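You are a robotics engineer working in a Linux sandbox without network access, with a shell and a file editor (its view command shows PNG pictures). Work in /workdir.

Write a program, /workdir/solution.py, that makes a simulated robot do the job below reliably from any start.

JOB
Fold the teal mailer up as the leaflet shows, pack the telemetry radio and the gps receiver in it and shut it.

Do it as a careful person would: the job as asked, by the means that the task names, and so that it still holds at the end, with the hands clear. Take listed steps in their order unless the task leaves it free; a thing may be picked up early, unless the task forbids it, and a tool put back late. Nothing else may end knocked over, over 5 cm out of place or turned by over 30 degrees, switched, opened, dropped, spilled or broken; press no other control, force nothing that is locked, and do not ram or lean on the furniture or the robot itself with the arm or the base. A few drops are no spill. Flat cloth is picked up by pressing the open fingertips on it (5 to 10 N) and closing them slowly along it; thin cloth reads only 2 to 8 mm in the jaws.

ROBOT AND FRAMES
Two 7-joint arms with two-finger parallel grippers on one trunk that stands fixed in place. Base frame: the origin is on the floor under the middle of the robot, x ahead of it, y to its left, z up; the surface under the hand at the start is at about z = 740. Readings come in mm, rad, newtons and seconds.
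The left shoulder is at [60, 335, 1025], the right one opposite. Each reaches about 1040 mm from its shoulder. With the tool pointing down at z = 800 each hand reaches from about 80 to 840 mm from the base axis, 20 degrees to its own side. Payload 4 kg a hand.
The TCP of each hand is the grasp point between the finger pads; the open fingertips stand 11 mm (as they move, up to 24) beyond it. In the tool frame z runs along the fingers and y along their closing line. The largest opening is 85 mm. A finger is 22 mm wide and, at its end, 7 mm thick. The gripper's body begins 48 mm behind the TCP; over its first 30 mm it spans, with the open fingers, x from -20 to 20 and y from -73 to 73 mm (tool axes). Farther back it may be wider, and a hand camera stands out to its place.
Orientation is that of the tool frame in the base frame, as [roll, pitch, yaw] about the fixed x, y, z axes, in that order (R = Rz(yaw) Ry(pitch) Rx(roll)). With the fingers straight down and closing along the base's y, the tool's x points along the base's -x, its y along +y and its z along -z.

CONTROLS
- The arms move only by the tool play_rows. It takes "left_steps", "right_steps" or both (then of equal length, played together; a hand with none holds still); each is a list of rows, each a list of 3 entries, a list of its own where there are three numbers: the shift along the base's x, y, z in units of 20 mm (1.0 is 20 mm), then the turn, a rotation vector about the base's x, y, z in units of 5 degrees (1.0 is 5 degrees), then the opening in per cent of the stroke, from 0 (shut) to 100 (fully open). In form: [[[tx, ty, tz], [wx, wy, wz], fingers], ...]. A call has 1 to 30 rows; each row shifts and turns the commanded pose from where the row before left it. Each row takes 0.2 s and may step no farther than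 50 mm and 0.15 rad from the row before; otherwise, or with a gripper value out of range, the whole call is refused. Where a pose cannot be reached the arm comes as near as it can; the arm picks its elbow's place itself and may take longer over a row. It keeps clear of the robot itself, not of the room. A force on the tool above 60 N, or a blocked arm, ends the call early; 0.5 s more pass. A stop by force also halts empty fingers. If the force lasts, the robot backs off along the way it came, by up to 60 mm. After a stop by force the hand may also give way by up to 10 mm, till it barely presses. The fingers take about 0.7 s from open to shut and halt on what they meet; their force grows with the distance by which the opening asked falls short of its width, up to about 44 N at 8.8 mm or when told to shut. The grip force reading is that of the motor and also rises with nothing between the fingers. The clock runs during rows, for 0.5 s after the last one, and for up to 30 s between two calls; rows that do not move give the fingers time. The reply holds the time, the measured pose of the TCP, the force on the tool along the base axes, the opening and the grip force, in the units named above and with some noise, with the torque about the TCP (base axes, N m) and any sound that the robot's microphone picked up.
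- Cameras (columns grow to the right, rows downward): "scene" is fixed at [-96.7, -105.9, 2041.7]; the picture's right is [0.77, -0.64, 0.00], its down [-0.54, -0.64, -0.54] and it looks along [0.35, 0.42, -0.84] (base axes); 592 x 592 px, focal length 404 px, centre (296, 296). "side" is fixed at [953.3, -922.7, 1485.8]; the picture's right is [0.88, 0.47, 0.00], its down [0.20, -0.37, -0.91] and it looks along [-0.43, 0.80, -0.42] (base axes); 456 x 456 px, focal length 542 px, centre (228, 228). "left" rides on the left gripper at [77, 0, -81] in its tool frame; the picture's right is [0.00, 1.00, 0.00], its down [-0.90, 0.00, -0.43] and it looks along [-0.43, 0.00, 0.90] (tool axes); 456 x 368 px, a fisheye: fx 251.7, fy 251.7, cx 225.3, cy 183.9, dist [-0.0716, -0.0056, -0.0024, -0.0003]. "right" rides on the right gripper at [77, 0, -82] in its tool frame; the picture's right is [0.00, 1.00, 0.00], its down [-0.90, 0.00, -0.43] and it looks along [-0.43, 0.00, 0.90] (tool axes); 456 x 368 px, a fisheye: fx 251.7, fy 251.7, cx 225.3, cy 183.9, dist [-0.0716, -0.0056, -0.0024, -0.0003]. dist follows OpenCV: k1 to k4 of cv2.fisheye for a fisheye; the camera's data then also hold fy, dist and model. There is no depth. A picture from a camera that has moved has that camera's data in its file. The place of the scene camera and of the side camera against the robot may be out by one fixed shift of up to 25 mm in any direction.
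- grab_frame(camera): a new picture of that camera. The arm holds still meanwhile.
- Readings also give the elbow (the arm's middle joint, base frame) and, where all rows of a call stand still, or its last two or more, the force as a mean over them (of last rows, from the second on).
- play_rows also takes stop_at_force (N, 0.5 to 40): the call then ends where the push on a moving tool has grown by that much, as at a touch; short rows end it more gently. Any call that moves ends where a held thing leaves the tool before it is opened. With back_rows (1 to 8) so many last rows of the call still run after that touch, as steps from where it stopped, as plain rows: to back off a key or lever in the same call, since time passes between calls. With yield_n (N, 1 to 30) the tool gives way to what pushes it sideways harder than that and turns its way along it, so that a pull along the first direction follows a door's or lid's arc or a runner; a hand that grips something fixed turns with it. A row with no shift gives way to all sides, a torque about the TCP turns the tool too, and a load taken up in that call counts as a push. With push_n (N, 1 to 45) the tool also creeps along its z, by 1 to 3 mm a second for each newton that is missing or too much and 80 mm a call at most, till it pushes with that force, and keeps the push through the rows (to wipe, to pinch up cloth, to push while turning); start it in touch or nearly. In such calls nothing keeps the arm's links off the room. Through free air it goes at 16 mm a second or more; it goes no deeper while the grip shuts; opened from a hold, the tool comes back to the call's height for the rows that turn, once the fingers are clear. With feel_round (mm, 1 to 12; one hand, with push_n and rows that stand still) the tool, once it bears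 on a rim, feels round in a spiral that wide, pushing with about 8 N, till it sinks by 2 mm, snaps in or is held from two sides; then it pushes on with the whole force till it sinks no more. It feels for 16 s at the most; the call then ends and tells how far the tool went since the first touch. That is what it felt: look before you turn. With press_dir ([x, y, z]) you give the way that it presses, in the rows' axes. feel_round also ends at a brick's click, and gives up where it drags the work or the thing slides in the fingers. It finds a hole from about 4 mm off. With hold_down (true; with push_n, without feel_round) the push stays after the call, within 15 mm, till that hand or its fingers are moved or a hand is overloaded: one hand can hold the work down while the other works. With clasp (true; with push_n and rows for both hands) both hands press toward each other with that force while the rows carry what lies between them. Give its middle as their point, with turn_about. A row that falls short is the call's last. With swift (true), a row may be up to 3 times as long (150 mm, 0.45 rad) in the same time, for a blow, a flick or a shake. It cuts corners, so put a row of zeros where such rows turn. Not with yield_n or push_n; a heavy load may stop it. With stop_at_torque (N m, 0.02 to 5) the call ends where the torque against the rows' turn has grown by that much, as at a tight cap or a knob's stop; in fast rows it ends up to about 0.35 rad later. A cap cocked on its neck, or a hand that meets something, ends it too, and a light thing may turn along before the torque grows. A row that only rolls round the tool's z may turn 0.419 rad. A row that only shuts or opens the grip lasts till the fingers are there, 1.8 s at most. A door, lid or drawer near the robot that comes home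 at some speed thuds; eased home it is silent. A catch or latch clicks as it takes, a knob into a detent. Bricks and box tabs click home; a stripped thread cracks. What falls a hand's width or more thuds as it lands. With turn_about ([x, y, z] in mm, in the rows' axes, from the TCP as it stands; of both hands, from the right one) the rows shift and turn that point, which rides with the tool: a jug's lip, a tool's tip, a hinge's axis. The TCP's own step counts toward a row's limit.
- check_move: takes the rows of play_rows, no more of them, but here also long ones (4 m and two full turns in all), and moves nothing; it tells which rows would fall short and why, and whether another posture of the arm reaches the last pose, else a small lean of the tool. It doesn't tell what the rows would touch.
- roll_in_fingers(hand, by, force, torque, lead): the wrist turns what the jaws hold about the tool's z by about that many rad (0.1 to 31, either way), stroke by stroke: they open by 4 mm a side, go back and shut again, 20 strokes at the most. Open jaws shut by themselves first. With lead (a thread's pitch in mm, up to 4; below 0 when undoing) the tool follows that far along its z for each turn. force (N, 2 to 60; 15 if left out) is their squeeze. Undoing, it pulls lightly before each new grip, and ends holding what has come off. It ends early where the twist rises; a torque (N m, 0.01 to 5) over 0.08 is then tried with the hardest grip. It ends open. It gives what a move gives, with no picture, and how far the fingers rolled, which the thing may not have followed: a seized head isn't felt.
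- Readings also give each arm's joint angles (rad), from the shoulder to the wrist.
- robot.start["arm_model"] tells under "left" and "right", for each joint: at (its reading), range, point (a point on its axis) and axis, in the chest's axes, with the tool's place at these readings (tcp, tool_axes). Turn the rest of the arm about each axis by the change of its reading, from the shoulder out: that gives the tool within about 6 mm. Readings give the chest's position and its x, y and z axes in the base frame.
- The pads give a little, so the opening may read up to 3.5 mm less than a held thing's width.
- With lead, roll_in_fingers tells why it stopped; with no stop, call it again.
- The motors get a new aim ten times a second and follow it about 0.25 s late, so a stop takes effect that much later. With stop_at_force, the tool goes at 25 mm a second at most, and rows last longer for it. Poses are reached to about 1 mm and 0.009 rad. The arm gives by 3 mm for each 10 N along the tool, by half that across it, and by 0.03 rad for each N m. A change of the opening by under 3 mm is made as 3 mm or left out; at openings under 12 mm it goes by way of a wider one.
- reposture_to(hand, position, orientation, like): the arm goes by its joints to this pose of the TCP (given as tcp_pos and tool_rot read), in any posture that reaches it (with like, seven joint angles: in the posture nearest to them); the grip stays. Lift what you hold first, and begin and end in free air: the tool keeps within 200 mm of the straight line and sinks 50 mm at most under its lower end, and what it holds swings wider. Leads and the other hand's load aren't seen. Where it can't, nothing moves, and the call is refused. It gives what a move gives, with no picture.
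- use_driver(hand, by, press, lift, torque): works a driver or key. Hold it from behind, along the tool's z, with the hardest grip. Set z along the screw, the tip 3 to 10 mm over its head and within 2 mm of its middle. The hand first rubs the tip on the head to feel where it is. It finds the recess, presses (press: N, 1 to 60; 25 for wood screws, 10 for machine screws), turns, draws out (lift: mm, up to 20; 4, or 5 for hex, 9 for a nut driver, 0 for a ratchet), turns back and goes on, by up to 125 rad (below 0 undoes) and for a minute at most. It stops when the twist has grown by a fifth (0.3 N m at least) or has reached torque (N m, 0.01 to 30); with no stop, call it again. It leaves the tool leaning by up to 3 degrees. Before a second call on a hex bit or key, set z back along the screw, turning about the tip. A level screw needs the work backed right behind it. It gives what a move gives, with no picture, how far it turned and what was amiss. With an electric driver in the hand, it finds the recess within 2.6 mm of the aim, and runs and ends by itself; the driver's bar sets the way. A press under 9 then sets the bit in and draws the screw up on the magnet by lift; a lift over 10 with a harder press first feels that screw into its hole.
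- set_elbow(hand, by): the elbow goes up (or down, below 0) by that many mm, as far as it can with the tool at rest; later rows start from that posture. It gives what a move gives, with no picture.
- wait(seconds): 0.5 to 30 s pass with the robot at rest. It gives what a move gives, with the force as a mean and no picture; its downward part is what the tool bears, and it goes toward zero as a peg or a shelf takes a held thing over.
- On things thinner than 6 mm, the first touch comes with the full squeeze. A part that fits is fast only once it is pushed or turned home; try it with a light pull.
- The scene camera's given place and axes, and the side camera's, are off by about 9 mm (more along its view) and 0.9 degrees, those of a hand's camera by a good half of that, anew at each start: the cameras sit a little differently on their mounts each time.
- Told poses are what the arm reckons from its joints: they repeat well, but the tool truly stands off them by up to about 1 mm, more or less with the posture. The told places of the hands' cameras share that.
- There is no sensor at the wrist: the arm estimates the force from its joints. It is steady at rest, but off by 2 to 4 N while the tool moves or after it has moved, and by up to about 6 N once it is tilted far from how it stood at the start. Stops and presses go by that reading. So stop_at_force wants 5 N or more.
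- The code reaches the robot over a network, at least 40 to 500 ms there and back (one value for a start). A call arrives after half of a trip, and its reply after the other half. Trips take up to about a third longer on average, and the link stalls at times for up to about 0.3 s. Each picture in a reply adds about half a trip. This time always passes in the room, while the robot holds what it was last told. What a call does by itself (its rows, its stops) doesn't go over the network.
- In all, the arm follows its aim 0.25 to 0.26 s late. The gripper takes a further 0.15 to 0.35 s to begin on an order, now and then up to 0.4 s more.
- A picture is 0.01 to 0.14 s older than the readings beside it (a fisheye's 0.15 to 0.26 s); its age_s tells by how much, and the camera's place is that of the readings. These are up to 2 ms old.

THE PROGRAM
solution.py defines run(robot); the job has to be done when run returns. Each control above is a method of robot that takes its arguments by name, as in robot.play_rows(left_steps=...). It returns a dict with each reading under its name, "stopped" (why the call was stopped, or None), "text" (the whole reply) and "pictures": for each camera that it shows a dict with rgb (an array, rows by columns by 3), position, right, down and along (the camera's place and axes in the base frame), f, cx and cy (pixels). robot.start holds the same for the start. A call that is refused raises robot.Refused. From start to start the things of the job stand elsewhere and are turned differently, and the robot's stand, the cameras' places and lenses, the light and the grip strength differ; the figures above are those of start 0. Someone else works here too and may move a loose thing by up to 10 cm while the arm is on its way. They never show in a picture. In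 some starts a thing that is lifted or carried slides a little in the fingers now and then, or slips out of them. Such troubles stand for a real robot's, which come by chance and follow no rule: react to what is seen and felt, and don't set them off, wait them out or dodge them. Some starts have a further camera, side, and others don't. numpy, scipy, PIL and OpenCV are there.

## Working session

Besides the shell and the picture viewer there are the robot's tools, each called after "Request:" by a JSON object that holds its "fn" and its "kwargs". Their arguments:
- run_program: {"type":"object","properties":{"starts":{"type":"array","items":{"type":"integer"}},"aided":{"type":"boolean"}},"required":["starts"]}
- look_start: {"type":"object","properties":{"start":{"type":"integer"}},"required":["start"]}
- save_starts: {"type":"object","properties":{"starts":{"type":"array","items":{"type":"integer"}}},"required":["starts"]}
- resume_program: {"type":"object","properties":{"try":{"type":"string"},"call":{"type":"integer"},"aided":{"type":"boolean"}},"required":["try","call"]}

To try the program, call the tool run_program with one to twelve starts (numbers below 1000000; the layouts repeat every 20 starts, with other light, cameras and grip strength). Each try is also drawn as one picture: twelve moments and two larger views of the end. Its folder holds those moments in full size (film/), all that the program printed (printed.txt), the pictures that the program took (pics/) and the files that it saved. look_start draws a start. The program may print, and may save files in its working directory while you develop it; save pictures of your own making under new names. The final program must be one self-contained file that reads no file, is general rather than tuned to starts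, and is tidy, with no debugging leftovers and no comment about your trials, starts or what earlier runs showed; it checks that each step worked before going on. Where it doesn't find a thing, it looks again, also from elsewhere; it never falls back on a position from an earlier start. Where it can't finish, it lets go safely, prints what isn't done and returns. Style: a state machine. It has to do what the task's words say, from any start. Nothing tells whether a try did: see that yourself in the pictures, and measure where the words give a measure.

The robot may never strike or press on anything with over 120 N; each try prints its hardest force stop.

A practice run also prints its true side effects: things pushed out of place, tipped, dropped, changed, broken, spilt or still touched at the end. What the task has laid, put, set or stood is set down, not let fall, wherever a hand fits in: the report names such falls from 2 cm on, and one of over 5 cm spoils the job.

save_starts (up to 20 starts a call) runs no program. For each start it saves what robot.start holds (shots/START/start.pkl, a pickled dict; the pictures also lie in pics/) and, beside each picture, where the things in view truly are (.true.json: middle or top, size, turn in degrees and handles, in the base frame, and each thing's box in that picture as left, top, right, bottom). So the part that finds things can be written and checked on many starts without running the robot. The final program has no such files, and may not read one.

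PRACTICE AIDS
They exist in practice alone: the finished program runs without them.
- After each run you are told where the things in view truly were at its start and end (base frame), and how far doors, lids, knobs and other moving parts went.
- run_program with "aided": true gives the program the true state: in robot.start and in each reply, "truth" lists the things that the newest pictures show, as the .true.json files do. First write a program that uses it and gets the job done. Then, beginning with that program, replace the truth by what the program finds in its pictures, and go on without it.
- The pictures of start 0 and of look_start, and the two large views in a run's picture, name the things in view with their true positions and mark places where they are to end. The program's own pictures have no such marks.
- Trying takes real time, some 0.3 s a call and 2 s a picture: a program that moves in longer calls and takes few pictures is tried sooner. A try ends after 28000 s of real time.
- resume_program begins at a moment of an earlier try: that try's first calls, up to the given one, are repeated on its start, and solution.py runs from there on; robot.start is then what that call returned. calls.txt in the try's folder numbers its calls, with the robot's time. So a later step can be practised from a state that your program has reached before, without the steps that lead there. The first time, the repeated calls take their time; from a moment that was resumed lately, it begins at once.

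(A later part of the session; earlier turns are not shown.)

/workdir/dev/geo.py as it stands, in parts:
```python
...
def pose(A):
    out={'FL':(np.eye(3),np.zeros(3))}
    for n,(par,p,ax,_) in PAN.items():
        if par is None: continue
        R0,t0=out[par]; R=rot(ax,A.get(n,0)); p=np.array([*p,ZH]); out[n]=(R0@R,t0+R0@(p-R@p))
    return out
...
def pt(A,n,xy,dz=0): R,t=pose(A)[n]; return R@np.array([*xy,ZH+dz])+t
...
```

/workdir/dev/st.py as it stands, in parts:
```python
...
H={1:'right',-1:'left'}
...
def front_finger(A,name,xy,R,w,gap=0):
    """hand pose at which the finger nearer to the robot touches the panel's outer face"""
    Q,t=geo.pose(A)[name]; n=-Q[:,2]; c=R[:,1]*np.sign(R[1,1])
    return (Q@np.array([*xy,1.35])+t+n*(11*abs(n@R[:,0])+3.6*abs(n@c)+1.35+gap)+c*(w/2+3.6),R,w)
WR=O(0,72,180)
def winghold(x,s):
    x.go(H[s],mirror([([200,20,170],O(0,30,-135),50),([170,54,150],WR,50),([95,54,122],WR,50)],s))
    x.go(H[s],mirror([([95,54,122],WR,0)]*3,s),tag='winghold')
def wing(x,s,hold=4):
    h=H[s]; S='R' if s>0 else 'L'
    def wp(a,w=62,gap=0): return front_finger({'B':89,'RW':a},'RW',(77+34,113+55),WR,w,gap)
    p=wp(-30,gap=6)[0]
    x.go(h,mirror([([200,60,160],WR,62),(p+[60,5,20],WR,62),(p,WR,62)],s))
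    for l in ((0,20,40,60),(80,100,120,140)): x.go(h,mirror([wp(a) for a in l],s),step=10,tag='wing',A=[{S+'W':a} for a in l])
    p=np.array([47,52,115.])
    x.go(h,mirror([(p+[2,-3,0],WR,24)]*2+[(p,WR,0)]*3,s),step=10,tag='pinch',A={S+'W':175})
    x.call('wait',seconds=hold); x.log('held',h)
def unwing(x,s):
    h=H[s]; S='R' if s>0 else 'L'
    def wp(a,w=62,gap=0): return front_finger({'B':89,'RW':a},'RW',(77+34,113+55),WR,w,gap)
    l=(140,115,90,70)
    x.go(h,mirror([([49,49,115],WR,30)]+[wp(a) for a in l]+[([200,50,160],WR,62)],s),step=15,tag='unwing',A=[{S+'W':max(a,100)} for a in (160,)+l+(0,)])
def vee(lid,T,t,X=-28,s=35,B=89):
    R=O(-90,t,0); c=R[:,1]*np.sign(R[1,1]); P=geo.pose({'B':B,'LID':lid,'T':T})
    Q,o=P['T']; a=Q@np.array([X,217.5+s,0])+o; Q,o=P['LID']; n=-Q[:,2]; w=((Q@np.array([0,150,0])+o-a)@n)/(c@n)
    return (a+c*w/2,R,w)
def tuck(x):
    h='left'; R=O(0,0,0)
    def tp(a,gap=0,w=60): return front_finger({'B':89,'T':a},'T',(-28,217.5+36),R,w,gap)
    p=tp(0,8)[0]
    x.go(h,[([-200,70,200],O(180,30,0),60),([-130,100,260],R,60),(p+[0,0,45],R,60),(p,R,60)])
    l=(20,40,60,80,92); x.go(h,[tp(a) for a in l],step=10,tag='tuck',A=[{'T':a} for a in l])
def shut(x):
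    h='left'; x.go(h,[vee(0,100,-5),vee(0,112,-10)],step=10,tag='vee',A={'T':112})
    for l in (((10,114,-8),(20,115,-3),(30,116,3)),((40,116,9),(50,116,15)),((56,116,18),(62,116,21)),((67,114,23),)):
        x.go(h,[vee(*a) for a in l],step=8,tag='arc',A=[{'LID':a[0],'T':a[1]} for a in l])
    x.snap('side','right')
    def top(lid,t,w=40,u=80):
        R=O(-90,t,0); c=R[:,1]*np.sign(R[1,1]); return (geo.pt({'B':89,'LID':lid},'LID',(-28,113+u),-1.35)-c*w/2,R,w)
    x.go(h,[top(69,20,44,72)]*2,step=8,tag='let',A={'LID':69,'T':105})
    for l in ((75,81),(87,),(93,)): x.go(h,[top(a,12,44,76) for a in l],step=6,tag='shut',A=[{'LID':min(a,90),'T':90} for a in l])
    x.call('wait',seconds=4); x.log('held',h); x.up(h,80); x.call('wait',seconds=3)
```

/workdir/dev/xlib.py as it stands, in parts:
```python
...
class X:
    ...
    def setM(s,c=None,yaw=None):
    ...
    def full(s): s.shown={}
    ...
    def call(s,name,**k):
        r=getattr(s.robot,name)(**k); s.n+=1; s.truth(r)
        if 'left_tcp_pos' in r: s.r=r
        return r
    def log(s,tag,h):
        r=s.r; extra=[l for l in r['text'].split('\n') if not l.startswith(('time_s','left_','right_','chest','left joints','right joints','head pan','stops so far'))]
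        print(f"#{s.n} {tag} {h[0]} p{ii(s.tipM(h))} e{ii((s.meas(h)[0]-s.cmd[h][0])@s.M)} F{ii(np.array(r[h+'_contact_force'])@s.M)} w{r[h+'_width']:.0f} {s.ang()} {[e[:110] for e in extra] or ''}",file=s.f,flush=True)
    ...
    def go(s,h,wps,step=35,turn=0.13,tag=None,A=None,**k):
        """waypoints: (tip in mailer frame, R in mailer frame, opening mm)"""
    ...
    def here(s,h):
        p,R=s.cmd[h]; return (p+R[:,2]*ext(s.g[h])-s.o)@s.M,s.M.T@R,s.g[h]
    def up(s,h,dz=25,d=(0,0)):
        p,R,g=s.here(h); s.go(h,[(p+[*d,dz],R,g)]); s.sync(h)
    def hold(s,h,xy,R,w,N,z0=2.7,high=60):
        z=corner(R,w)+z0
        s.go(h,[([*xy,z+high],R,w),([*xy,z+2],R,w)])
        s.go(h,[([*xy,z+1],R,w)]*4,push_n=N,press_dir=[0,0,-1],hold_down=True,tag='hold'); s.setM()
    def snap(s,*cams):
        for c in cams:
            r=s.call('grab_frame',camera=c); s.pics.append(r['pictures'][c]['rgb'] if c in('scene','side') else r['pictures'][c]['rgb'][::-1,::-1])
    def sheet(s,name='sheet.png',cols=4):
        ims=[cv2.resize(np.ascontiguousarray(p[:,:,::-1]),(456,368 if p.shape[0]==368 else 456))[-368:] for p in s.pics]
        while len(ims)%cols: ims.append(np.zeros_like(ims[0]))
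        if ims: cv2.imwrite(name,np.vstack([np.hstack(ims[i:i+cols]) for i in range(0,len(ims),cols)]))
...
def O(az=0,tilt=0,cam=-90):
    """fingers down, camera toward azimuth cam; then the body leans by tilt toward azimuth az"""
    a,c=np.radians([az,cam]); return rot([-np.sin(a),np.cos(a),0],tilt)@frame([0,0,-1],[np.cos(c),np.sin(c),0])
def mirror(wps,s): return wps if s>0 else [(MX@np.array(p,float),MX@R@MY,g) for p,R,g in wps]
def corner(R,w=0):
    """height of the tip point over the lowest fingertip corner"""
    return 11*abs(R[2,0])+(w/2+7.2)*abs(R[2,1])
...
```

Request:
{"fn": "resume_program", "kwargs": {"try": "runs/022_start5", "call": 177, "aided": true}}

```text
start 5: the program ran to its end; ended at 431 s after 42 calls; force stops 0; side effects: none; picture: runs/023_start5/film.png
truly, at the start (base frame, mm): teal mailer middle [502.0, 51.0, 741.0], turned -88.0 degrees; telemetry radio middle [673.0, 293.0, 748.0], turned 66.0 degrees; teal mailer inside top [506.0, 51.0, 743.0], turned -88.0 degrees; gps receiver middle [495.0, -283.0, 748.0], turned -111.0 degrees; teal mailer left inner wall middle [495.0, 234.0, 741.0], turned to 0.0 degrees (shut 90.0, open 0.0); teal mailer left wall top middle [496.0, 202.0, 741.0], turned to 0.0 degrees (shut 90.0, open 0.0); teal mailer left outer wall middle [498.0, 169.0, 741.0], turned to -0.0 degrees (shut 90.0, open 0.0); teal mailer left back ear middle [580.0, 163.0, 741.0], turned to 0.0 degrees (shut 90.0, open 0.0); teal mailer left front ear middle [416.0, 156.0, 741.0], turned to -0.0 degrees (shut 90.0, open 0.0); teal mailer left lid wing middle [664.0, 156.0, 741.0], turned to 0.0 degrees (shut 90.0, open 0.0); teal mailer right inner wall middle [509.0, -132.0, 741.0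], turned to 0.0 degrees (shut 90.0, open 0.0); teal mailer back wall middle [586.0, 54.0, 741.0], turned to -0.0 degrees (shut 90.0, open 0.0); teal mailer front wall middle [419.0, 48.0, 741.0], turned to 0.0 degrees (shut 90.0, open 0.0); teal mailer right wall top middle [508.0, -100.0, 741.0], turned to 0.0 degrees (shut 90.0, open 0.0); teal mailer right outer wall middle [507.0, -67.0, 741.0], turned to -0.0 degrees (shut 90.0, open 0.0); teal mailer lid middle [668.0, 57.0, 741.0], turned to -0.0 degrees (shut 90.0, open 0.0)
truly, at the end (base frame, mm): teal mailer middle [341.0, 61.0, 741.0], turned -93.0 degrees; telemetry radio middle [673.0, 293.0, 748.0], turned 66.0 degrees; teal mailer inside top [345.0, 61.0, 743.0], turned -93.0 degrees; gps receiver middle [495.0, -283.0, 748.0], turned -111.0 degrees; teal mailer lid middle [391.0, 59.0, 853.0], turned to 2.1 degrees (shut 90.0, open 0.0); teal mailer tuck flap middle [378.0, 60.0, 929.0], turned to 20.8 degrees (shut 90.0, open 0.0); teal mailer right lid wing middle [401.0, -34.0, 854.0], turned to -42.6 degrees (shut 90.0, open 0.0); teal mailer left lid wing middle [391.0, 157.0, 853.0], turned to 11.8 degrees (shut 90.0, open 0.0); teal mailer back wall middle [394.0, 59.0, 771.0], turned to 90.9 degrees (shut 90.0, open 0.0); teal mailer right wall top middle [337.0, -24.0, 801.0], turned to 88.1 degrees (shut 90.0, open 0.0); teal mailer left wall top middle [344.0, 147.0, 800.0], turned to 91.1 degrees (shut 90.0, open 0.0); teal mailer right inner wall middle [337.0, -20.0, 772.0], turned to 91.2 degrees (shut 90.0, open 0.0); teal mailer right outer wall middle [337.0, -27.0, 771.0], turned to 89.5 degrees (shut 90.0, open 0.0); teal mailer left inner wall middle [344.0, 143.0, 771.0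], turned to 88.2 degrees (shut 90.0, open 0.0); teal mailer front wall middle [286.0, 64.0, 771.0], turned to 89.5 degrees (shut 90.0, open 0.0); leaflet middle [889.0, -6.0, 873.0], turned -92.0 degrees
truly, parts that move: teal mailer left inner wall turns from 90 (shut) to 0 (open) degrees: 0 at the start, 0 to 88.2 on the way, 88.2 at the end; teal mailer left wall top turns from 90 (shut) to 0 (open) degrees: 0 at the start, 0 to 92.5 on the way, 91.1 at the end; teal mailer left outer wall turns from 90 (shut) to 0 (open) degrees: -0 at the start, -0 to 89.7 on the way, 89.5 at the end; teal mailer left back ear turns from 90 (shut) to 0 (open) degrees: 0 at the start, 0 to 89.5 on the way, 89.5 at the end; teal mailer left front ear turns from 90 (shut) to 0 (open) degrees: -0 at the start, -0 to 89.5 on the way, 89.5 at the end; teal mailer left lid wing turns from 90 (shut) to 0 (open) degrees: 0 at the start, 0 to 28.7 on the way, 11.8 at the end; teal mailer right inner wall turns from 90 (shut) to 0 (open) degrees: 0 at the start, 0 to 135.6 on the way, 91.2 at the end; teal mailer back wall turns from 90 (shut) to 0 (open) degrees: -0 at the start, -0 to 91.3 on the way, 90.9 at the end
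```

```bash
cd /workdir; ./ll 1 220
```

```text
#6 winghold l p(-94,54,121) e(1,0,-1) F(0,-1,-1) w3 B=89 F=89 LBE=90 LFE=90 LI=88 LO=90 LT=91 RW=-27 RT=88 T=21 |d-0,-0,1 y0 t0 
#8 wing r p(100,64,117) e(1,0,1) F(6,3,1) w62 LW=14 RI=91 RW=-17 RO=90 |d-16,-17,1 y-15 t0 
#9 wing r p(56,64,117) e(1,0,1) F(8,0,3) w62 LW=29 RW=-76 |d-36,-30,1 y-29 t0 
#10 pinch r p(48,52,116) e(1,0,1) F(8,3,5) w0 LW=26 RW=-85 |d-31,-28,1 y-26 t0 
#11 held r p(48,52,116) e(1,0,1) F(7,3,4) w0  |d-31,-28,-0 y-26 t0 
#14 wing l p(-99,65,114) e(1,0,-2) F(-1,0,-1) w62 LW=12 LID=1 RW=-48 |d-44,-51,-0 y-3 t0 
#15 wing l p(-54,65,115) e(1,1,-1) F(1,-1,-2) w62  |d-40,-59,-0 y0 t0 
#16 pinch l p(-47,53,114) e(0,1,-1) F(0,0,-2) w0  |d-40,-63,-0 y1 t0 
#17 held l p(-47,53,114) e(0,1,-1) F(0,0,-2) w0  |d-40,-63,-0 y1 t0 
#18 unwing l p(-200,51,159) e(0,1,-1) F(0,1,-1) w62 RFE=90 |d-40,-63,-0 y1 t0 
#20 rest l p(-200,51,159) e(0,1,-1) F(0,1,-1) w62  |d-40,-63,-0 y1 t0 
#22 tuck l p(-28,55,164) e(0,0,-1) F(2,1,0) w59  |d-40,-63,-0 y1 t0 
#23 unwing r p(199,50,161) e(-1,0,1) F(5,2,2) w62 RW=-43 |d-39,-68,-0 y-3 t0 
#26 vee l p(-27,41,150) e(1,1,-1) F(2,1,0) w35  |d-39,-68,-0 y-3 t0 
#27 arc l p(-28,2,124) e(0,0,-1) F(0,0,-1) w38 B=91 LID=3 |d-38,-97,1 y-3 t0 
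#28 arc l p(-28,-14,99) e(0,1,-2) F(0,-1,2) w41  |d-38,-145,1 y-2 t0 
#29 arc l p(-28,-18,83) e(0,1,-1) F(0,1,1) w44  |d-39,-157,2 y-2 t3 
#30 arc l p(-28,-20,75) e(0,0,-2) F(1,1,1) w47  |d-38,-162,2 y-2 t3 
#33 let l p(-27,-32,80) e(1,0,-1) F(1,0,-2) w44  |d-38,-162,3 y-2 t6 
#34 shut l p(-28,-41,69) e(0,0,-1) F(3,0,0) w44  |d-38,-162,3 y-2 t5 
#35 shut l p(-28,-42,61) e(0,0,-1) F(1,1,0) w44  |d-38,-164,3 y-2 t6 
#36 shut l p(-27,-42,53) e(1,0,-2) F(1,1,-1) w44  |d-38,-166,3 y-2 t6 
#37 held l p(-27,-42,53) e(1,0,-1) F(1,1,-1) w44  |d-38,-166,3 y-2 t6 
#42 rest r p(199,50,161) e(-1,0,1) F(5,1,3) w62 B=91 F=90 LW=12 LID=2 RI=91 RW=-43 RO=90 RT=88 T=21 |d-38,-165,-0 y-2 t0 
```

```bash
cd /workdir; python - <<'EOF'
s=open('dev/st.py').read()
i=s.index("WR=O(")
s=s[:i]+'''WR=O(0,72,180)
def tophold(x,s,N=22):
    R=O(0,35); p=np.array([89.65,-25,61.7]); h=H[s]
    x.go(h,mirror([(p+[60,-10,80],R,0),(p+[3,0,20],R,0),(p+[0,0,1],R,0)],s))
    x.go(h,mirror([(p+[0,0,-N*.45],R,0)]*2,s),step=4,tag='hold')
def wp(a,w=62,gap=0): return front_finger({'B':89,'RW':a},'RW',(77+33,113+45),WR,w,gap)
def wing(x,s,hold=4):
    h=H[s]; S='R' if s>0 else 'L'
    p=wp(-35,gap=6)[0]
    x.go(h,mirror([([210,20,150],O(0,45,-135),62),(p+[70,5,20],WR,62),(p,WR,62)],s))
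    for l in ((0,20,40,60),(80,100,120,140)): x.go(h,mirror([wp(a) for a in l],s),step=10,tag='wing',A=[{S+'W':a} for a in l])
    p=np.array([47,53,106.])
    x.go(h,mirror([(p+[2,-3,0],WR,24)]*2+[(p,WR,0)]*3,s),step=10,tag='pinch',A={S+'W':175})
    x.call('wait',seconds=hold); x.log('held',h)
def unwing(x,s):
    h=H[s]; S='R' if s>0 else 'L'
    l=(140,115,90,70)
    x.go(h,mirror([([49,49,106],WR,30)]+[wp(a) for a in l]+[([200,50,150],WR,62)],s),step=15,tag='unwing',A=[{S+'W':max(a,100)} for a in (160,)+l+(0,)])
def vee(lid,T,t,X=28,s=35,B=89):
    R=O(-90,t,180); c=R[:,1]*np.sign(R[1,1]); P=geo.pose({'B':B,'LID':lid,'T':T})
    Q,o=P['T']; a=Q@np.array([X,217.5+s,0])+o; Q,o=P['LID']; n=-Q[:,2]; w=((Q@np.array([0,150,0])+o-a)@n)/(c@n)
    return (a+c*w/2,R,w)
def tuck(x):
    h='right'; R=O(0,0,180)
    def tp(a,gap=0,w=60): return front_finger({'B':89,'T':a},'T',(28,217.5+36),R,w,gap)
    p=tp(0,8)[0]
    x.go(h,[([180,0,200],O(0,20,-135),60),([130,100,260],R,60),(p+[0,0,45],R,60),(p,R,60)])
    l=(20,40,60,80,92); x.go(h,[tp(a) for a in l],step=10,tag='tuck',A=[{'T':a} for a in l])
def shut(x):
    h='right'; x.go(h,[vee(0,100,-5),vee(0,112,-10)],step=10,tag='vee',A={'T':112})
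    for l in (((10,114,-8),(20,115,-3),(30,116,3)),((40,116,9),(50,116,15)),((56,116,18),(62,116,21)),((67,114,23),)):
        x.go(h,[vee(*a) for a in l],step=8,tag='arc',A=[{'LID':a[0],'T':a[1]} for a in l])
    x.snap('side','left')
    def top(lid,t,w=40,u=80):
        R=O(-90,t,180); c=R[:,1]*np.sign(R[1,1]); return (geo.pt({'B':89,'LID':lid},'LID',(28,113+u),-1.35)-c*w/2,R,w)
    x.go(h,[top(69,20,44,72)]*2,step=8,tag='let',A={'LID':69,'T':105})
    for l in ((75,81),(87,),(93,)): x.go(h,[top(a,12,44,76) for a in l],step=6,tag='shut',A=[{'LID':min(a,90),'T':90} for a in l])
    x.call('wait',seconds=4); x.log('held',h); x.up(h,80); x.call('wait',seconds=3)
'''
open('dev/st.py','w').write(s)
EOF
cat > solution.py <<'EOF'
import sys; sys.path.insert(0,'/workdir/dev')
from st import *
def run(robot):
    x=X(robot); x.snap('left'); x.setM(); x.g['left']=0
    x.A={'B':89,'F':89,'LFE':90,'LBE':90,'LO':90,'LT':90,'LI':90,'RFE':90,'RBE':90,'RO':90,'RT':90,'RI':90,'T':19}
    x.go('right',[([200,0,170],O(0,30,-135),50)])
    x.go('left',[([-85,-4,31],O(-90,12),30)]*2+[([-85,-15,100],O(-90,12),30)])
    x.snap('scene'); x.setM()
    tophold(x,-1); wing(x,1); unwing(x,1); x.go('right',[([200,-20,160],O(0,40,-120),0)]); x.up('left',50,(-30,0)); tophold(x,1)
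    wing(x,-1,1); x.up('left',-4); x.up('right',50,(30,0)); tuck(x); unwing(x,-1); x.go('left',[([-200,-20,160],O(180,40,-60),0)],tag='x'); tophold(x,-1); x.snap('side','left'); shut(x)
    x.up('left',60,(-30,0))
    x.snap('side','right','left'); x.full(); x.log('rest','right')
    x.sheet()
EOF
./dryf
```

```text
 shut r0 [ 28. -42. 62.] HAND cam/out- 18
 shut r0 [ 28. -42. 54.] HAND cam/out- 15
```

Request:
{"fn": "resume_program", "kwargs": {"try": "runs/022_start5", "call": 177, "aided": true}}

```text
start 5: the program ran to its end; ended at 442 s after 49 calls; force stops 0; side effects: none; picture: runs/024_start5/film.png
truly, at the start (base frame, mm): teal mailer middle [502.0, 51.0, 741.0], turned -88.0 degrees; telemetry radio middle [673.0, 293.0, 748.0], turned 66.0 degrees; teal mailer inside top [506.0, 51.0, 743.0], turned -88.0 degrees; gps receiver middle [495.0, -283.0, 748.0], turned -111.0 degrees; teal mailer left inner wall middle [495.0, 234.0, 741.0], turned to 0.0 degrees (shut 90.0, open 0.0); teal mailer left wall top middle [496.0, 202.0, 741.0], turned to 0.0 degrees (shut 90.0, open 0.0); teal mailer left outer wall middle [498.0, 169.0, 741.0], turned to -0.0 degrees (shut 90.0, open 0.0); teal mailer left back ear middle [580.0, 163.0, 741.0], turned to 0.0 degrees (shut 90.0, open 0.0); teal mailer left front ear middle [416.0, 156.0, 741.0], turned to -0.0 degrees (shut 90.0, open 0.0); teal mailer left lid wing middle [664.0, 156.0, 741.0], turned to 0.0 degrees (shut 90.0, open 0.0); teal mailer right inner wall middle [509.0, -132.0, 741.0], turned to 0.0 degrees (shut 90.0, open 0.0); teal mailer back wall middle [586.0, 54.0, 741.0], turned to -0.0 degrees (shut 90.0, open 0.0); teal mailer front wall middle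 [419.0, 48.0, 741.0], turned to 0.0 degrees (shut 90.0, open 0.0); teal mailer right wall top middle [508.0, -100.0, 741.0], turned to 0.0 degrees (shut 90.0, open 0.0); teal mailer right outer wall middle [507.0, -67.0, 741.0], turned to -0.0 degrees (shut 90.0, open 0.0); teal mailer lid middle [668.0, 57.0, 741.0], turned to -0.0 degrees (shut 90.0, open 0.0)
truly, at the end (base frame, mm): teal mailer middle [341.0, -63.0, 741.0], turned -63.0 degrees; telemetry radio middle [673.0, 293.0, 748.0], turned 66.0 degrees; teal mailer inside top [345.0, -61.0, 743.0], turned -63.0 degrees; gps receiver middle [495.0, -283.0, 748.0], turned -111.0 degrees; teal mailer lid middle [386.0, -40.0, 853.0], turned to 2.1 degrees (shut 90.0, open 0.0); teal mailer tuck flap middle [374.0, -46.0, 929.0], turned to 20.8 degrees (shut 90.0, open 0.0); teal mailer right lid wing middle [430.0, -128.0, 853.0], turned to 2.7 degrees (shut 90.0, open 0.0); teal mailer left lid wing middle [341.0, 47.0, 853.0], turned to 1.4 degrees (shut 90.0, open 0.0); teal mailer back wall middle [389.0, -39.0, 771.0], turned to 91.0 degrees (shut 90.0, open 0.0); teal mailer right wall top middle [380.0, -139.0, 801.0], turned to 88.2 degrees (shut 90.0, open 0.0); teal mailer left wall top middle [303.0, 13.0, 800.0], turned to 90.9 degrees (shut 90.0, open 0.0); teal mailer right inner wall middle [379.0, -135.0, 772.0], turned to 91.1 degrees (shut 90.0, open 0.0); teal mailer left inner wall middle [304.0, 9.0, 771.0], turned to 88.4 degrees (shut 90.0, open 0.0); teal mailer right outer wall middle [382.0, -142.0, 771.0], turned to 89.5 degrees (shut 90.0, open 0.0); teal mailer left outer wall middle [301.0, 16.0, 771.0], turned to 89.5 degrees (shut 90.0, open 0.0); teal mailer front wall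 middle [293.0, -88.0, 771.0], turned to 89.5 degrees (shut 90.0, open 0.0)
truly, parts that move: teal mailer left inner wall turns from 90 (shut) to 0 (open) degrees: 0 at the start, 0 to 88.4 on the way, 88.4 at the end; teal mailer left wall top turns from 90 (shut) to 0 (open) degrees: 0 at the start, 0 to 92.5 on the way, 90.9 at the end; teal mailer left outer wall turns from 90 (shut) to 0 (open) degrees: -0 at the start, -0 to 90.4 on the way, 89.5 at the end; teal mailer left back ear turns from 90 (shut) to 0 (open) degrees: 0 at the start, 0 to 0 on the way, 0 at the end; teal mailer left front ear turns from 90 (shut) to 0 (open) degrees: -0 at the start, -0 to 90.1 on the way, 89.5 at the end; teal mailer left lid wing turns from 90 (shut) to 0 (open) degrees: 0 at the start, 0 to 1.4 on the way, 1.4 at the end; teal mailer right inner wall turns from 90 (shut) to 0 (open) degrees: 0 at the start, 0 to 91.1 on the way, 91.1 at the end; teal mailer back wall turns from 90 (shut) to 0 (open) degrees: -0 at the start, -0 to 91.3 on the way, 91 at the end
```

```bash
cd /workdir; ./ll 1 220
```

```text
#6 hold l p(-89,-24,60) e(1,1,8) F(0,-4,16) w0 B=89 F=89 LFE=90 LI=88 LO=90 LT=91 LID=2 RI=91 RW=-27 RT=88 T=21 |d-0,0,0 y-0 t0 
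#8 wing r p(102,66,108) e(3,1,2) F(10,3,4) w62 B=91 LID=7 RW=-13 RO=90 |d6,-16,1 y-9 t1 
#9 wing r p(56,65,107) e(0,0,1) F(5,0,2) w62 LID=2 RW=3 |d14,-31,0 y-18 t0 
#10 pinch r p(48,53,107) e(1,0,1) F(5,2,3) w0  |d14,-31,0 y-18 t0 
#11 held r p(48,53,107) e(1,0,1) F(5,2,3) w0  |d14,-31,0 y-18 t0 
#12 unwing r p(201,50,152) e(1,0,1) F(5,3,0) w62  |d14,-31,0 y-18 t0 
#16 hold r p(90,-26,53) e(0,0,1) F(2,1,2) w0 RFE=90 |d-21,-15,0 y5 t0 
#18 wing l p(-98,65,105) e(1,0,0) F(-1,0,-1) w62 LW=1 |d-13,-26,0 y11 t0 
#19 wing l p(-56,64,105) e(0,0,-1) F(-1,0,-2) w62  |d-10,-32,0 y15 t0 
#20 pinch l p(-47,53,106) e(0,0,0) F(0,-1,-1) w0  |d-10,-36,0 y17 t0 
#21 held l p(-47,53,106) e(0,0,0) F(0,-1,-1) w0  |d-10,-36,0 y17 t0 
#25 tuck r p(28,54,165) e(0,-1,-1) F(0,2,2) w61 LID=4 |d-8,-43,0 y15 t0 
#26 unwing l p(-201,50,151) e(-1,0,1) F(-1,-1,-1) w62  |d-8,-44,0 y14 t0 
#27 x l p(-200,-20,161) e(0,0,1) F(0,-1,-1) w0  |d-8,-44,0 y14 t0 
#29 hold l p(-90,-25,52) e(0,0,0) F(0,-1,-1) w0 LID=2 |d66,-49,0 y4 t0 
#32 vee r p(27,40,151) e(-1,0,1) F(1,0,1) w34 RBE=90 |d66,-49,0 y4 t0 
#33 arc r p(27,1,125) e(0,-1,0) F(1,1,-1) w38 LID=4 |d68,-88,0 y10 t0 
#34 arc r p(27,-15,101) e(-1,0,0) F(1,0,-1) w40 LID=2 |d80,-140,0 y23 t0 
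#35 arc r p(27,-20,85) e(-1,-1,1) F(1,1,-1) w44  |d83,-151,0 y25 t0 
#36 arc r p(28,-21,77) e(0,-1,0) F(1,1,-2) w46  |d84,-155,1 y26 t0 
#39 let r p(27,-32,82) e(-1,-1,1) F(1,0,-1) w44  |d85,-160,1 y29 t0 
#40 shut r p(28,-42,70) e(0,-1,0) F(0,0,1) w44  |d85,-161,0 y29 t0 
#41 shut r p(27,-43,62) e(-1,-1,0) F(0,0,0) w44  |d85,-161,0 y29 t0 
#42 shut r p(28,-43,54) e(0,0,0) F(0,1,-1) w44  |d85,-161,0 y29 t0 
#43 held r p(28,-43,54) e(0,0,0) F(0,1,-1) w44  |d86,-161,1 y29 t0 
#49 rest r p(28,-43,135) e(0,0,0) F(0,-2,0) w44 B=91 F=90 LI=88 LW=1 LO=90 LT=91 LID=2 RW=3 RO=90 RT=88 T=21 |d86,-162,0 y29 t0 
```

```bash
cd /workdir; python - <<'EOF'
s=open('dev/st.py').read()
s=s.replace("p=np.array([89.65,-25,61.7]); h=H[s]","p=np.array([89.65,-5,61.7]); h=H[s]").replace("def tophold(x,s,N=22)","def tophold(x,s,N=28)")
s+='''def inhold(x,s,N=30):
    R=mirror([([0,0,0],O(0,8),0)],s)[0][1]; x.go(H[s],[([s*60,-30,130],R,0)]); x.hold(H[s],(s*10,-26),R,0,N,high=90)
'''
open('dev/st.py','w').write(s)
EOF
cat > solution.py <<'EOF'
import sys; sys.path.insert(0,'/workdir/dev')
from st import *
def run(robot):
    x=X(robot); x.snap('left'); x.setM(); x.g['left']=0
    x.A={'B':89,'F':89,'LFE':90,'LBE':90,'LO':90,'LT':90,'LI':90,'RFE':90,'RBE':90,'RO':90,'RT':90,'RI':90,'T':19}
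    x.go('right',[([200,0,170],O(0,30,-135),50)])
    x.go('left',[([-85,-4,31],O(-90,12),30)]*2+[([-85,-15,100],O(-90,12),30)])
    x.snap('scene'); x.setM()
    inhold(x,-1); wing(x,1); unwing(x,1); x.go('right',[([200,-20,160],O(0,30,-100),0)]); x.up('left',100); x.go('left',[([-200,-20,160],O(180,30,-80),62)]); inhold(x,1)
    wing(x,-1,1); x.up('left',-4); x.up('right',100); tuck(x); unwing(x,-1); x.go('left',[([-200,-20,160],O(180,40,-60),0)],tag='x'); tophold(x,-1); x.snap('side','left'); shut(x)
    x.up('left',60,(-30,0))
    x.snap('side','right','left'); x.full(); x.log('rest','right')
    x.sheet()
EOF
./dryf
```

```text
(no output)
```

Request:
{"fn": "resume_program", "kwargs": {"try": "runs/022_start5", "call": 177, "aided": true}}

```text
start 5: the program ran to its end; ended at 451 s after 53 calls; force stops 0; side effects: none; picture: runs/025_start5/film.png
truly, at the start (base frame, mm): teal mailer middle [502.0, 51.0, 741.0], turned -88.0 degrees; telemetry radio middle [673.0, 293.0, 748.0], turned 66.0 degrees; teal mailer inside top [506.0, 51.0, 743.0], turned -88.0 degrees; gps receiver middle [495.0, -283.0, 748.0], turned -111.0 degrees; teal mailer left inner wall middle [495.0, 234.0, 741.0], turned to 0.0 degrees (shut 90.0, open 0.0); teal mailer left wall top middle [496.0, 202.0, 741.0], turned to 0.0 degrees (shut 90.0, open 0.0); teal mailer left outer wall middle [498.0, 169.0, 741.0], turned to -0.0 degrees (shut 90.0, open 0.0); teal mailer left back ear middle [580.0, 163.0, 741.0], turned to 0.0 degrees (shut 90.0, open 0.0); teal mailer left front ear middle [416.0, 156.0, 741.0], turned to -0.0 degrees (shut 90.0, open 0.0); teal mailer left lid wing middle [664.0, 156.0, 741.0], turned to 0.0 degrees (shut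 90.0, open 0.0); teal mailer right inner wall middle [509.0, -132.0, 741.0], turned to 0.0 degrees (shut 90.0, open 0.0); teal mailer back wall middle [586.0, 54.0, 741.0], turned to -0.0 degrees (shut 90.0, open 0.0); teal mailer front wall middle [419.0, 48.0, 741.0], turned to 0.0 degrees (shut 90.0, open 0.0); teal mailer right wall top middle [508.0, -100.0, 741.0], turned to 0.0 degrees (shut 90.0, open 0.0); teal mailer right outer wall middle [507.0, -67.0, 741.0], turned to -0.0 degrees (shut 90.0, open 0.0); teal mailer lid middle [668.0, 57.0, 741.0], turned to -0.0 degrees (shut 90.0, open 0.0)
truly, at the end (base frame, mm): teal mailer middle [514.0, 12.0, 741.0], turned -92.0 degrees; telemetry radio middle [673.0, 293.0, 748.0], turned 66.0 degrees; gps receiver middle [495.0, -283.0, 748.0], turned -111.0 degrees; teal mailer tuck flap middle [458.0, 14.0, 859.0], turned to 46.8 degrees (shut 90.0, open 0.0); teal mailer left lid wing middle [515.0, 84.0, 816.0], turned to 103.0 degrees (shut 90.0, open 0.0); teal mailer left wall top middle [518.0, 97.0, 800.0], turned to 91.1 degrees (shut 90.0, open 0.0); teal mailer lid middle [525.0, 11.0, 832.0], turned to 52.0 degrees (shut 90.0, open 0.0); teal mailer right lid wing middle [509.0, -61.0, 815.0], turned to 100.5 degrees (shut 90.0, open 0.0); teal mailer left outer wall middle [518.0, 100.0, 771.0], turned to 89.6 degrees (shut 90.0, open 0.0); teal mailer left inner wall middle [517.0, 93.0, 771.0], turned to 88.2 degrees (shut 90.0, open 0.0); teal mailer front wall middle [461.0, 14.0, 771.0], turned to 90.8 degrees (shut 90.0, open 0.0); teal mailer right wall top middle [511.0, -74.0, 801.0], turned to 88.1 degrees (shut 90.0, open 0.0); teal mailer right inner wall middle [511.0, -70.0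, 772.0], turned to 91.2 degrees (shut 90.0, open 0.0); teal mailer right outer wall middle [510.0, -77.0, 771.0], turned to 89.5 degrees (shut 90.0, open 0.0); teal mailer back wall middle [568.0, 9.0, 771.0], turned to 91.1 degrees (shut 90.0, open 0.0); leaflet middle [889.0, -6.0, 873.0], turned -92.0 degrees
truly, parts that move: teal mailer left inner wall turns from 90 (shut) to 0 (open) degrees: 0 at the start, 0 to 88.2 on the way, 88.2 at the end; teal mailer left wall top turns from 90 (shut) to 0 (open) degrees: 0 at the start, 0 to 92.5 on the way, 91.1 at the end; teal mailer left outer wall turns from 90 (shut) to 0 (open) degrees: -0 at the start, -0 to 90.5 on the way, 89.6 at the end; teal mailer left back ear turns from 90 (shut) to 0 (open) degrees: 0 at the start, 0 to 0 on the way, 0 at the end; teal mailer left front ear turns from 90 (shut) to 0 (open) degrees: -0 at the start, -0 to 91.1 on the way, 91.1 at the end; teal mailer left lid wing turns from 90 (shut) to 0 (open) degrees: 0 at the start, 0 to 172 on the way, 103 at the end; teal mailer right inner wall turns from 90 (shut) to 0 (open) degrees: 0 at the start, 0 to 91.2 on the way, 91.2 at the end; teal mailer back wall turns from 90 (shut) to 0 (open) degrees: -0 at the start, -0 to 91.3 on the way, 91.1 at the end
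```

```bash
cd /workdir; ./ll 1 220
```

```text
#7 hold l p(-9,-25,3) e(0,0,0) F(-7,-7,29) w0 B=89 F=89 LFE=90 LI=88 LO=90 LT=91 LID=2 RFE=90 RI=91 RO=90 RT=88 |d-0,0,0 y-0 t0 
#9 wing r p(100,65,106) e(2,0,0) F(9,3,1) w62 B=91 LID=5 RW=43 |d-0,-0,0 y-1 t0 
#10 wing r p(56,63,107) e(0,-1,1) F(6,0,3) w62 LID=-0 RW=139 |d-0,-0,0 y-1 t0 
#11 pinch r p(49,53,107) e(2,0,1) F(9,1,5) w7 B=90 RW=172 |d-0,-0,0 y-1 t0 
#12 held r p(49,53,107) e(2,0,1) F(9,2,5) w7  |d-0,-0,0 y-1 t0 
#13 unwing r p(200,50,151) e(-1,0,1) F(5,2,0) w62 RW=101 |d-0,-0,0 y-1 t0 
#19 hold r p(11,-26,2) e(0,0,0) F(9,-6,29) w0  |d-0,-0,0 y-1 t0 
#21 wing l p(-101,66,105) e(-2,1,-1) F(-1,2,-2) w62 B=91 LW=41 LID=7 |d-0,-0,0 y-0 t0 
#22 wing l p(-57,64,106) e(-1,0,0) F(-2,-1,0) w62 LW=140 LID=-0 |d-0,-0,0 y-0 t0 
#23 pinch l p(-49,54,107) e(-2,1,1) F(-3,0,0) w7 B=89 LW=172 |d-0,1,0 y-0 t0 
#24 held l p(-49,54,107) e(-2,1,1) F(-3,1,0) w7  |d-0,1,0 y-0 t0 
#28 tuck r p(28,53,170) e(0,-1,4) F(1,0,6) w62 LID=2 T=81 |d1,1,2 y1 t1 
#29 unwing l p(-198,48,145) e(2,-1,-5) F(2,0,-2) w62 LW=103 LID=6 T=77 |d1,9,0 y-0 t0 
#30 x l p(-197,-21,155) e(3,-1,-5) F(0,0,0) w0  |d1,9,0 y-0 t0 
#32 hold l p(-88,-5,59) e(2,-1,10) F(-8,-6,34) w0 LFE=91 |d2,9,0 y-0 t0 
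#35 vee r p(28,39,155) e(0,-2,4) F(2,-1,6) w36 T=96 |d2,9,0 y-0 t0 
#36 arc r p(28,0,128) e(0,-2,3) F(0,-1,3) w39 LID=34 T=98 |d2,10,0 y-0 t0 
#37 arc r p(28,-16,103) e(0,-1,2) F(0,-1,2) w40 LID=51 T=100 |d2,10,0 y-0 t0 
#38 arc r p(28,-22,86) e(0,-2,2) F(0,-3,1) w45 LID=63 T=95 |d2,10,0 y-0 t0 
#39 arc r p(29,-21,79) e(1,-1,2) F(2,-1,2) w46 LID=67 T=91 |d4,13,0 y1 t0 
#43 let r p(27,-32,82) e(-1,0,1) F(2,-1,0) w44 B=91 LID=69 T=66 |d5,14,0 y1 t0 
#44 shut r p(27,-41,70) e(-1,0,0) F(2,0,3) w44 LID=79 T=56 |d6,12,0 y-0 t0 
#45 shut r p(27,-42,63) e(-1,0,1) F(2,0,2) w44 LID=84 |d6,11,0 y-0 t0 
#46 shut r p(27,-42,60) e(-1,1,5) F(3,-1,8) w45 LID=86 T=44 |d6,11,0 y-0 t0 
#47 held r p(27,-42,59) e(-1,0,5) F(3,-2,8) w45 F=91 |d6,11,0 y-0 t0 
#53 rest r p(27,-42,134) e(0,0,0) F(1,0,0) w44 B=91 F=91 LI=88 LW=103 LO=90 LT=91 LID=52 RI=91 RW=100 RO=90 RT=88 T=47 |d7,9,0 y-0 t0 
```

```bash
cd /workdir; python - <<'EOF'
s=open('dev/st.py').read()
s=s.replace("l=(20,40,60,80,92); x.go(h,[tp(a) for a in l],step=10,tag='tuck',A=[{'T':a} for a in l])","""l=(20,40,60,80,100,112); x.go(h,[tp(a) for a in l],step=10,tag='tuck',A=[{'T':min(a,100)} for a in l])
    x.call('wait',seconds=2); l=(90,65,40); x.go(h,[tp(a) for a in l]+[(tp(40)[0]+[0,0,40],R,60)],step=15,tag='untuck',A=[{'T':max(a,55)} for a in l+(0,)])""")
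s=s.replace("def vee(lid,T,t,X=28,s=35,B=89):","def vee(lid,T,t,X=20,s=38,B=90):").replace("(28,113+u)","(20,113+u)")
i=s.index("    h='right'; x.go(h,[vee(0,100,-5)"); j=s.index("    x.snap('side','left')\n    def top")
s=s[:i]+'''    h='right'; R=O(0,0,180)
    def tp(a,gap=0,w=60): return front_finger({'B':90,'T':a},'T',(20,217.5+38),R,w,gap)
    x.go(h,[(tp(40)[0]+[0,0,30],R,60),tp(40)],A={'T':50})
    for l in ((55,70),(85,100)): x.go(h,[tp(a,w=60-(a-55)/3) for a in l],step=8,tag='fold',A=[{'T':a} for a in l])
    x.go(h,[vee(3,112,-5),vee(6,120,-8)],step=8,tag='vee',A={'T':112})
    for l in (((12,121,-6),(20,121,-2),(30,121,4)),((40,121,10),(50,121,16)),((56,121,19),(61,121,22)),((66,118,23),)):
        x.go(h,[vee(*a) for a in l],step=8,tag='arc',A=[{'LID':a[0],'T':a[1]-6} for a in l])
'''+s[j:]
open('dev/st.py','w').write(s)
EOF
cat > solution.py <<'EOF'
import sys; sys.path.insert(0,'/workdir/dev')
from st import *
def run(robot):
    x=X(robot); x.snap('left'); x.setM(); x.g['left']=0; x.g['right']=0
    x.A={'B':89,'F':89,'LFE':90,'LBE':90,'LO':90,'LT':90,'LI':90,'RFE':90,'RBE':90,'RO':90,'RT':90,'RI':90,'T':19,'RW':101}
    if 'Dry' in str(type(x)): wing(x,-1,1); inhold(x,1)
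    p,R,g=x.here('left'); x.go('left',[(p-[0,0,4],R,0)]*2,tag='bear'); x.up('right',100); tuck(x); unwing(x,-1); x.go('left',[([-200,-20,160],O(180,40,-60),0)],tag='x')
    x.snap('scene'); x.setM(); tophold(x,-1); x.snap('side','left'); x.setM(); shut(x)
    x.up('left',60,(-30,0))
    x.snap('side','right','left'); x.full(); x.log('rest','right')
    x.sheet()
EOF
./dryf; sed -n 199,204p runs/025_start5/calls.txt
```

```text
199 401.3 s play_rows
200 403.1 s play_rows
201 404.7 s wait
202 405.5 s play_rows
203 407.4 s play_rows
204 412.5 s play_rows
```

Request:
{"fn": "resume_program", "kwargs": {"try": "runs/025_start5", "call": 201, "aided": true}}

```text
start 5: the program ran to its end; ended at 461 s after 36 calls; force stops 0; side effects: none; picture: runs/026_start5/film.png
truly, at the start (base frame, mm): teal mailer middle [502.0, 51.0, 741.0], turned -88.0 degrees; telemetry radio middle [673.0, 293.0, 748.0], turned 66.0 degrees; teal mailer inside top [506.0, 51.0, 743.0], turned -88.0 degrees; gps receiver middle [495.0, -283.0, 748.0], turned -111.0 degrees; teal mailer left inner wall middle [495.0, 234.0, 741.0], turned to 0.0 degrees (shut 90.0, open 0.0); teal mailer left wall top middle [496.0, 202.0, 741.0], turned to 0.0 degrees (shut 90.0, open 0.0); teal mailer left outer wall middle [498.0, 169.0, 741.0], turned to -0.0 degrees (shut 90.0, open 0.0); teal mailer left back ear middle [580.0, 163.0, 741.0], turned to 0.0 degrees (shut 90.0, open 0.0); teal mailer left front ear middle [416.0, 156.0, 741.0], turned to -0.0 degrees (shut 90.0, open 0.0); teal mailer left lid wing middle [664.0, 156.0, 741.0], turned to 0.0 degrees (shut 90.0, open 0.0); teal mailer right inner wall middle [509.0, -132.0, 741.0], turned to 0.0 degrees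 (shut 90.0, open 0.0); teal mailer back wall middle [586.0, 54.0, 741.0], turned to -0.0 degrees (shut 90.0, open 0.0); teal mailer front wall middle [419.0, 48.0, 741.0], turned to 0.0 degrees (shut 90.0, open 0.0); teal mailer right wall top middle [508.0, -100.0, 741.0], turned to 0.0 degrees (shut 90.0, open 0.0); teal mailer right outer wall middle [507.0, -67.0, 741.0], turned to -0.0 degrees (shut 90.0, open 0.0); teal mailer lid middle [668.0, 57.0, 741.0], turned to -0.0 degrees (shut 90.0, open 0.0)
truly, at the end (base frame, mm): teal mailer middle [509.0, 1.0, 741.0], turned -95.0 degrees; telemetry radio middle [673.0, 293.0, 748.0], turned 66.0 degrees; gps receiver middle [495.0, -283.0, 748.0], turned -111.0 degrees; teal mailer tuck flap middle [454.0, 5.0, 856.0], turned to 56.6 degrees (shut 90.0, open 0.0); teal mailer lid middle [520.0, 0.0, 832.0], turned to 51.3 degrees (shut 90.0, open 0.0); teal mailer left lid wing middle [513.0, 73.0, 816.0], turned to 103.2 degrees (shut 90.0, open 0.0); teal mailer left wall top middle [516.0, 86.0, 800.0], turned to 91.0 degrees (shut 90.0, open 0.0); teal mailer right lid wing middle [501.0, -72.0, 816.0], turned to 100.5 degrees (shut 90.0, open 0.0); teal mailer left outer wall middle [516.0, 89.0, 771.0], turned to 89.5 degrees (shut 90.0, open 0.0); teal mailer left inner wall middle [516.0, 82.0, 771.0], turned to 88.3 degrees (shut 90.0, open 0.0); teal mailer right wall top middle [502.0, -84.0, 801.0], turned to 88.1 degrees (shut 90.0, open 0.0); teal mailer front wall middle [456.0, 5.0, 771.0], turned to 90.8 degrees (shut 90.0, open 0.0); teal mailer right inner wall middle [502.0, -80.0, 772.0], turned to 91.2 degrees (shut 90.0, open 0.0); teal mailer right outer wall middle [502.0, -87.0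, 771.0], turned to 89.5 degrees (shut 90.0, open 0.0); teal mailer back wall middle [562.0, -3.0, 771.0], turned to 91.2 degrees (shut 90.0, open 0.0); leaflet middle [889.0, -6.0, 873.0], turned -92.0 degrees
truly, parts that move: teal mailer left inner wall turns from 90 (shut) to 0 (open) degrees: 0 at the start, 0 to 88.3 on the way, 88.3 at the end; teal mailer left wall top turns from 90 (shut) to 0 (open) degrees: 0 at the start, 0 to 92.5 on the way, 91 at the end; teal mailer left outer wall turns from 90 (shut) to 0 (open) degrees: -0 at the start, -0 to 89.7 on the way, 89.5 at the end; teal mailer left back ear turns from 90 (shut) to 0 (open) degrees: 0 at the start, 0 to 0 on the way, 0 at the end; teal mailer left front ear turns from 90 (shut) to 0 (open) degrees: -0 at the start, -0 to 89.5 on the way, 89.5 at the end; teal mailer left lid wing turns from 90 (shut) to 0 (open) degrees: 0 at the start, 0 to 172 on the way, 103.2 at the end; teal mailer right inner wall turns from 90 (shut) to 0 (open) degrees: 0 at the start, 0 to 91.2 on the way, 91.2 at the end; teal mailer back wall turns from 90 (shut) to 0 (open) degrees: -0 at the start, -0 to 91.3 on the way, 91.2 at the end
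```

```bash
cd /workdir; ./ll 1 220
```

```text
#2 bear l p(-48,54,107) e(0,0,4) F(-4,-2,7) w7 B=89 F=90 LI=88 LW=172 LO=90 LT=91 RFE=90 RI=91 RO=90 RT=88 T=21 |d0,0,0 y-0 t0 
#5 tuck r p(26,55,158) e(-2,-1,3) F(1,-1,5) w62 LID=2 RW=101 T=104 |d1,0,2 y1 t1 
#7 untuck r p(27,71,236) e(-1,0,0) F(1,-1,-1) w61 T=57 |d1,0,1 y1 t1 
#8 unwing l p(-198,49,149) e(2,-1,-1) F(1,0,-2) w62 LW=104 LID=0 |d8,7,0 y-3 t0 
#9 x l p(-198,-21,159) e(2,-1,-1) F(1,-1,-3) w0  |d8,7,0 y-3 t0 
#12 hold l p(-88,-6,49) e(2,-1,0) F(1,0,-1) w0  |d8,1,0 y0 t0 
#16 fold r p(19,50,180) e(-1,0,0) F(0,1,2) w55 LID=3 T=62 |d0,-0,0 y-1 t0 
#17 fold r p(19,42,162) e(-1,0,2) F(1,1,3) w45 T=94 |d0,-0,1 y-1 t0 
#18 vee r p(19,30,144) e(-1,1,3) F(-1,-2,6) w38 LID=10 T=115 |d0,1,0 y-1 t0 
#19 arc r p(19,2,123) e(-1,1,3) F(-1,1,6) w39 B=91 LID=28 |d-0,3,0 y0 t0 
#20 arc r p(20,-13,97) e(0,0,1) F(1,0,1) w43 LID=50 T=109 |d1,8,0 y0 t0 
#21 arc r p(19,-15,86) e(-1,1,4) F(2,2,6) w44 LID=60 T=105 |d0,12,0 y-1 t0 
#22 arc r p(19,-17,83) e(-1,1,8) F(2,0,12) w51 T=99 |d0,13,0 y-1 t0 
#25 let r p(18,-30,86) e(-2,2,5) F(0,2,7) w45 T=103 |d0,-2,0 y-1 t0 
#27 shut r p(20,-41,71) e(0,0,1) F(-1,0,3) w43 LID=77 T=73 |d2,-3,0 y-1 t0 
#28 shut r p(20,-42,63) e(0,0,1) F(0,0,4) w43 LID=83 T=64 |d2,-4,0 y-1 t0 
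#29 shut r p(20,-42,60) e(0,0,5) F(3,0,10) w44 F=91 LID=86 T=57 |d2,-3,0 y-1 t0 
#30 held r p(20,-43,60) e(0,0,5) F(3,-1,10) w44  |d2,-3,0 y-1 t0 
#36 rest r p(20,-42,134) e(0,0,0) F(-1,1,0) w43 B=91 F=91 LI=88 LW=103 LO=90 LT=91 LID=51 RI=91 RW=100 RO=90 RT=88 T=57 |d2,-3,0 y-1 t0 
```

```bash
cd /workdir; python - <<'EOF'
s=open('dev/st.py').read()
i=s.index("def tophold"); j=s.index("def wp(")
s=s[:i]+'''def tophold(x,s,N=26):
    R=O(-85,42); p=np.array([89.5,-40+11*cosd(42),61.7+corner(R)]); h=H[s]
    x.go(h,mirror([(p+[60,-30,80],R,0),(p+[0,0,20],R,0),(p+[0,0,1],R,0)],s))
    x.go(h,mirror([(p+[0,0,-N*.45],R,0)]*2,s),step=4,tag='hold')
'''+s[j:]
s=s.replace("def vee(lid,T,t,X=20,s=38,B=90):\n    R=O(-90,t,180)","def vee(lid,T,t,X=-20,s=38,B=90):\n    R=O(-90,t,0)").replace("(20,113+u)","(-20,113+u)")
s=s.replace("""    h='right'; R=O(0,0,180)
    def tp(a,gap=0,w=60): return front_finger({'B':90,'T':a},'T',(20,217.5+38),R,w,gap)
    x.go(h,[(tp(40)""","""    h='left'; R=O(0,0,0)
    def tp(a,gap=0,w=60): return front_finger({'B':90,'T':a},'T',(-20,217.5+38),R,w,gap)
    x.go(h,[([-170,50,230],O(180,35,0),60),(tp(40)""").replace("R=O(-90,t,180); c=R[:,1]*np.sign(R[1,1]); return","R=O(-90,t,0); c=R[:,1]*np.sign(R[1,1]); return").replace("x.snap('side','left')\n    def top","x.snap('side','right')\n    def top")
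open('dev/st.py','w').write(s)
EOF
cat > solution.py <<'EOF'
import sys; sys.path.insert(0,'/workdir/dev')
from st import *
def run(robot):
    x=X(robot); x.snap('left'); x.setM(); x.g['left']=0; x.g['right']=0
    x.A={'B':89,'F':89,'LFE':90,'LBE':90,'LO':90,'LT':90,'LI':90,'RFE':90,'RBE':90,'RO':90,'RT':90,'RI':90,'T':19,'RW':101}
    if 'Dry' in str(type(x)): wing(x,-1,1); inhold(x,1)
    p,R,g=x.here('left'); x.go('left',[(p-[0,0,4],R,0)]*2,tag='bear'); x.up('right',100); tuck(x); x.go('right',[([150,20,230],O(0,10,-120),0)]); tophold(x,1); unwing(x,-1)
    x.snap('side','right'); x.setM(); shut(x)
    x.up('right',60,(30,0))
    x.snap('side','right','left'); x.full(); x.log('rest','right')
    x.sheet()
EOF
./dryf
```

```text
 r0 [150. -62. 149.] j4lim
 r1 [ 90. -32. 89.] j4lim
 r2 [ 90. -32. 70.] j4lim
 hold r0 [ 90. -32. 58.] j4lim
 hold r1 [ 90. -32. 58.] j4lim
 arc l0 [-20. -15. 88.] HAND cam/body 10
 arc l1 [-20. -17. 81.] HAND cam/body 4
 arc l0 [-20. -18. 74.] HAND cam/body -1
 let l0 [-20. -32. 81.] HAND cam/body -0
 let l1 [-20. -32. 81.] HAND cam/body -0
 shut l0 [-20. -39. 78.] HAND cam/body 1
 shut l1 [-20. -41. 70.] HAND cam/body -2
 shut l0 [-20. -42. 62.] HAND cam/body -5
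 shut l0 [-20. -42. 54.] HAND cam/body -10
 r0 [120. -32. 118.] HAND body/cam 16 j4lim
```

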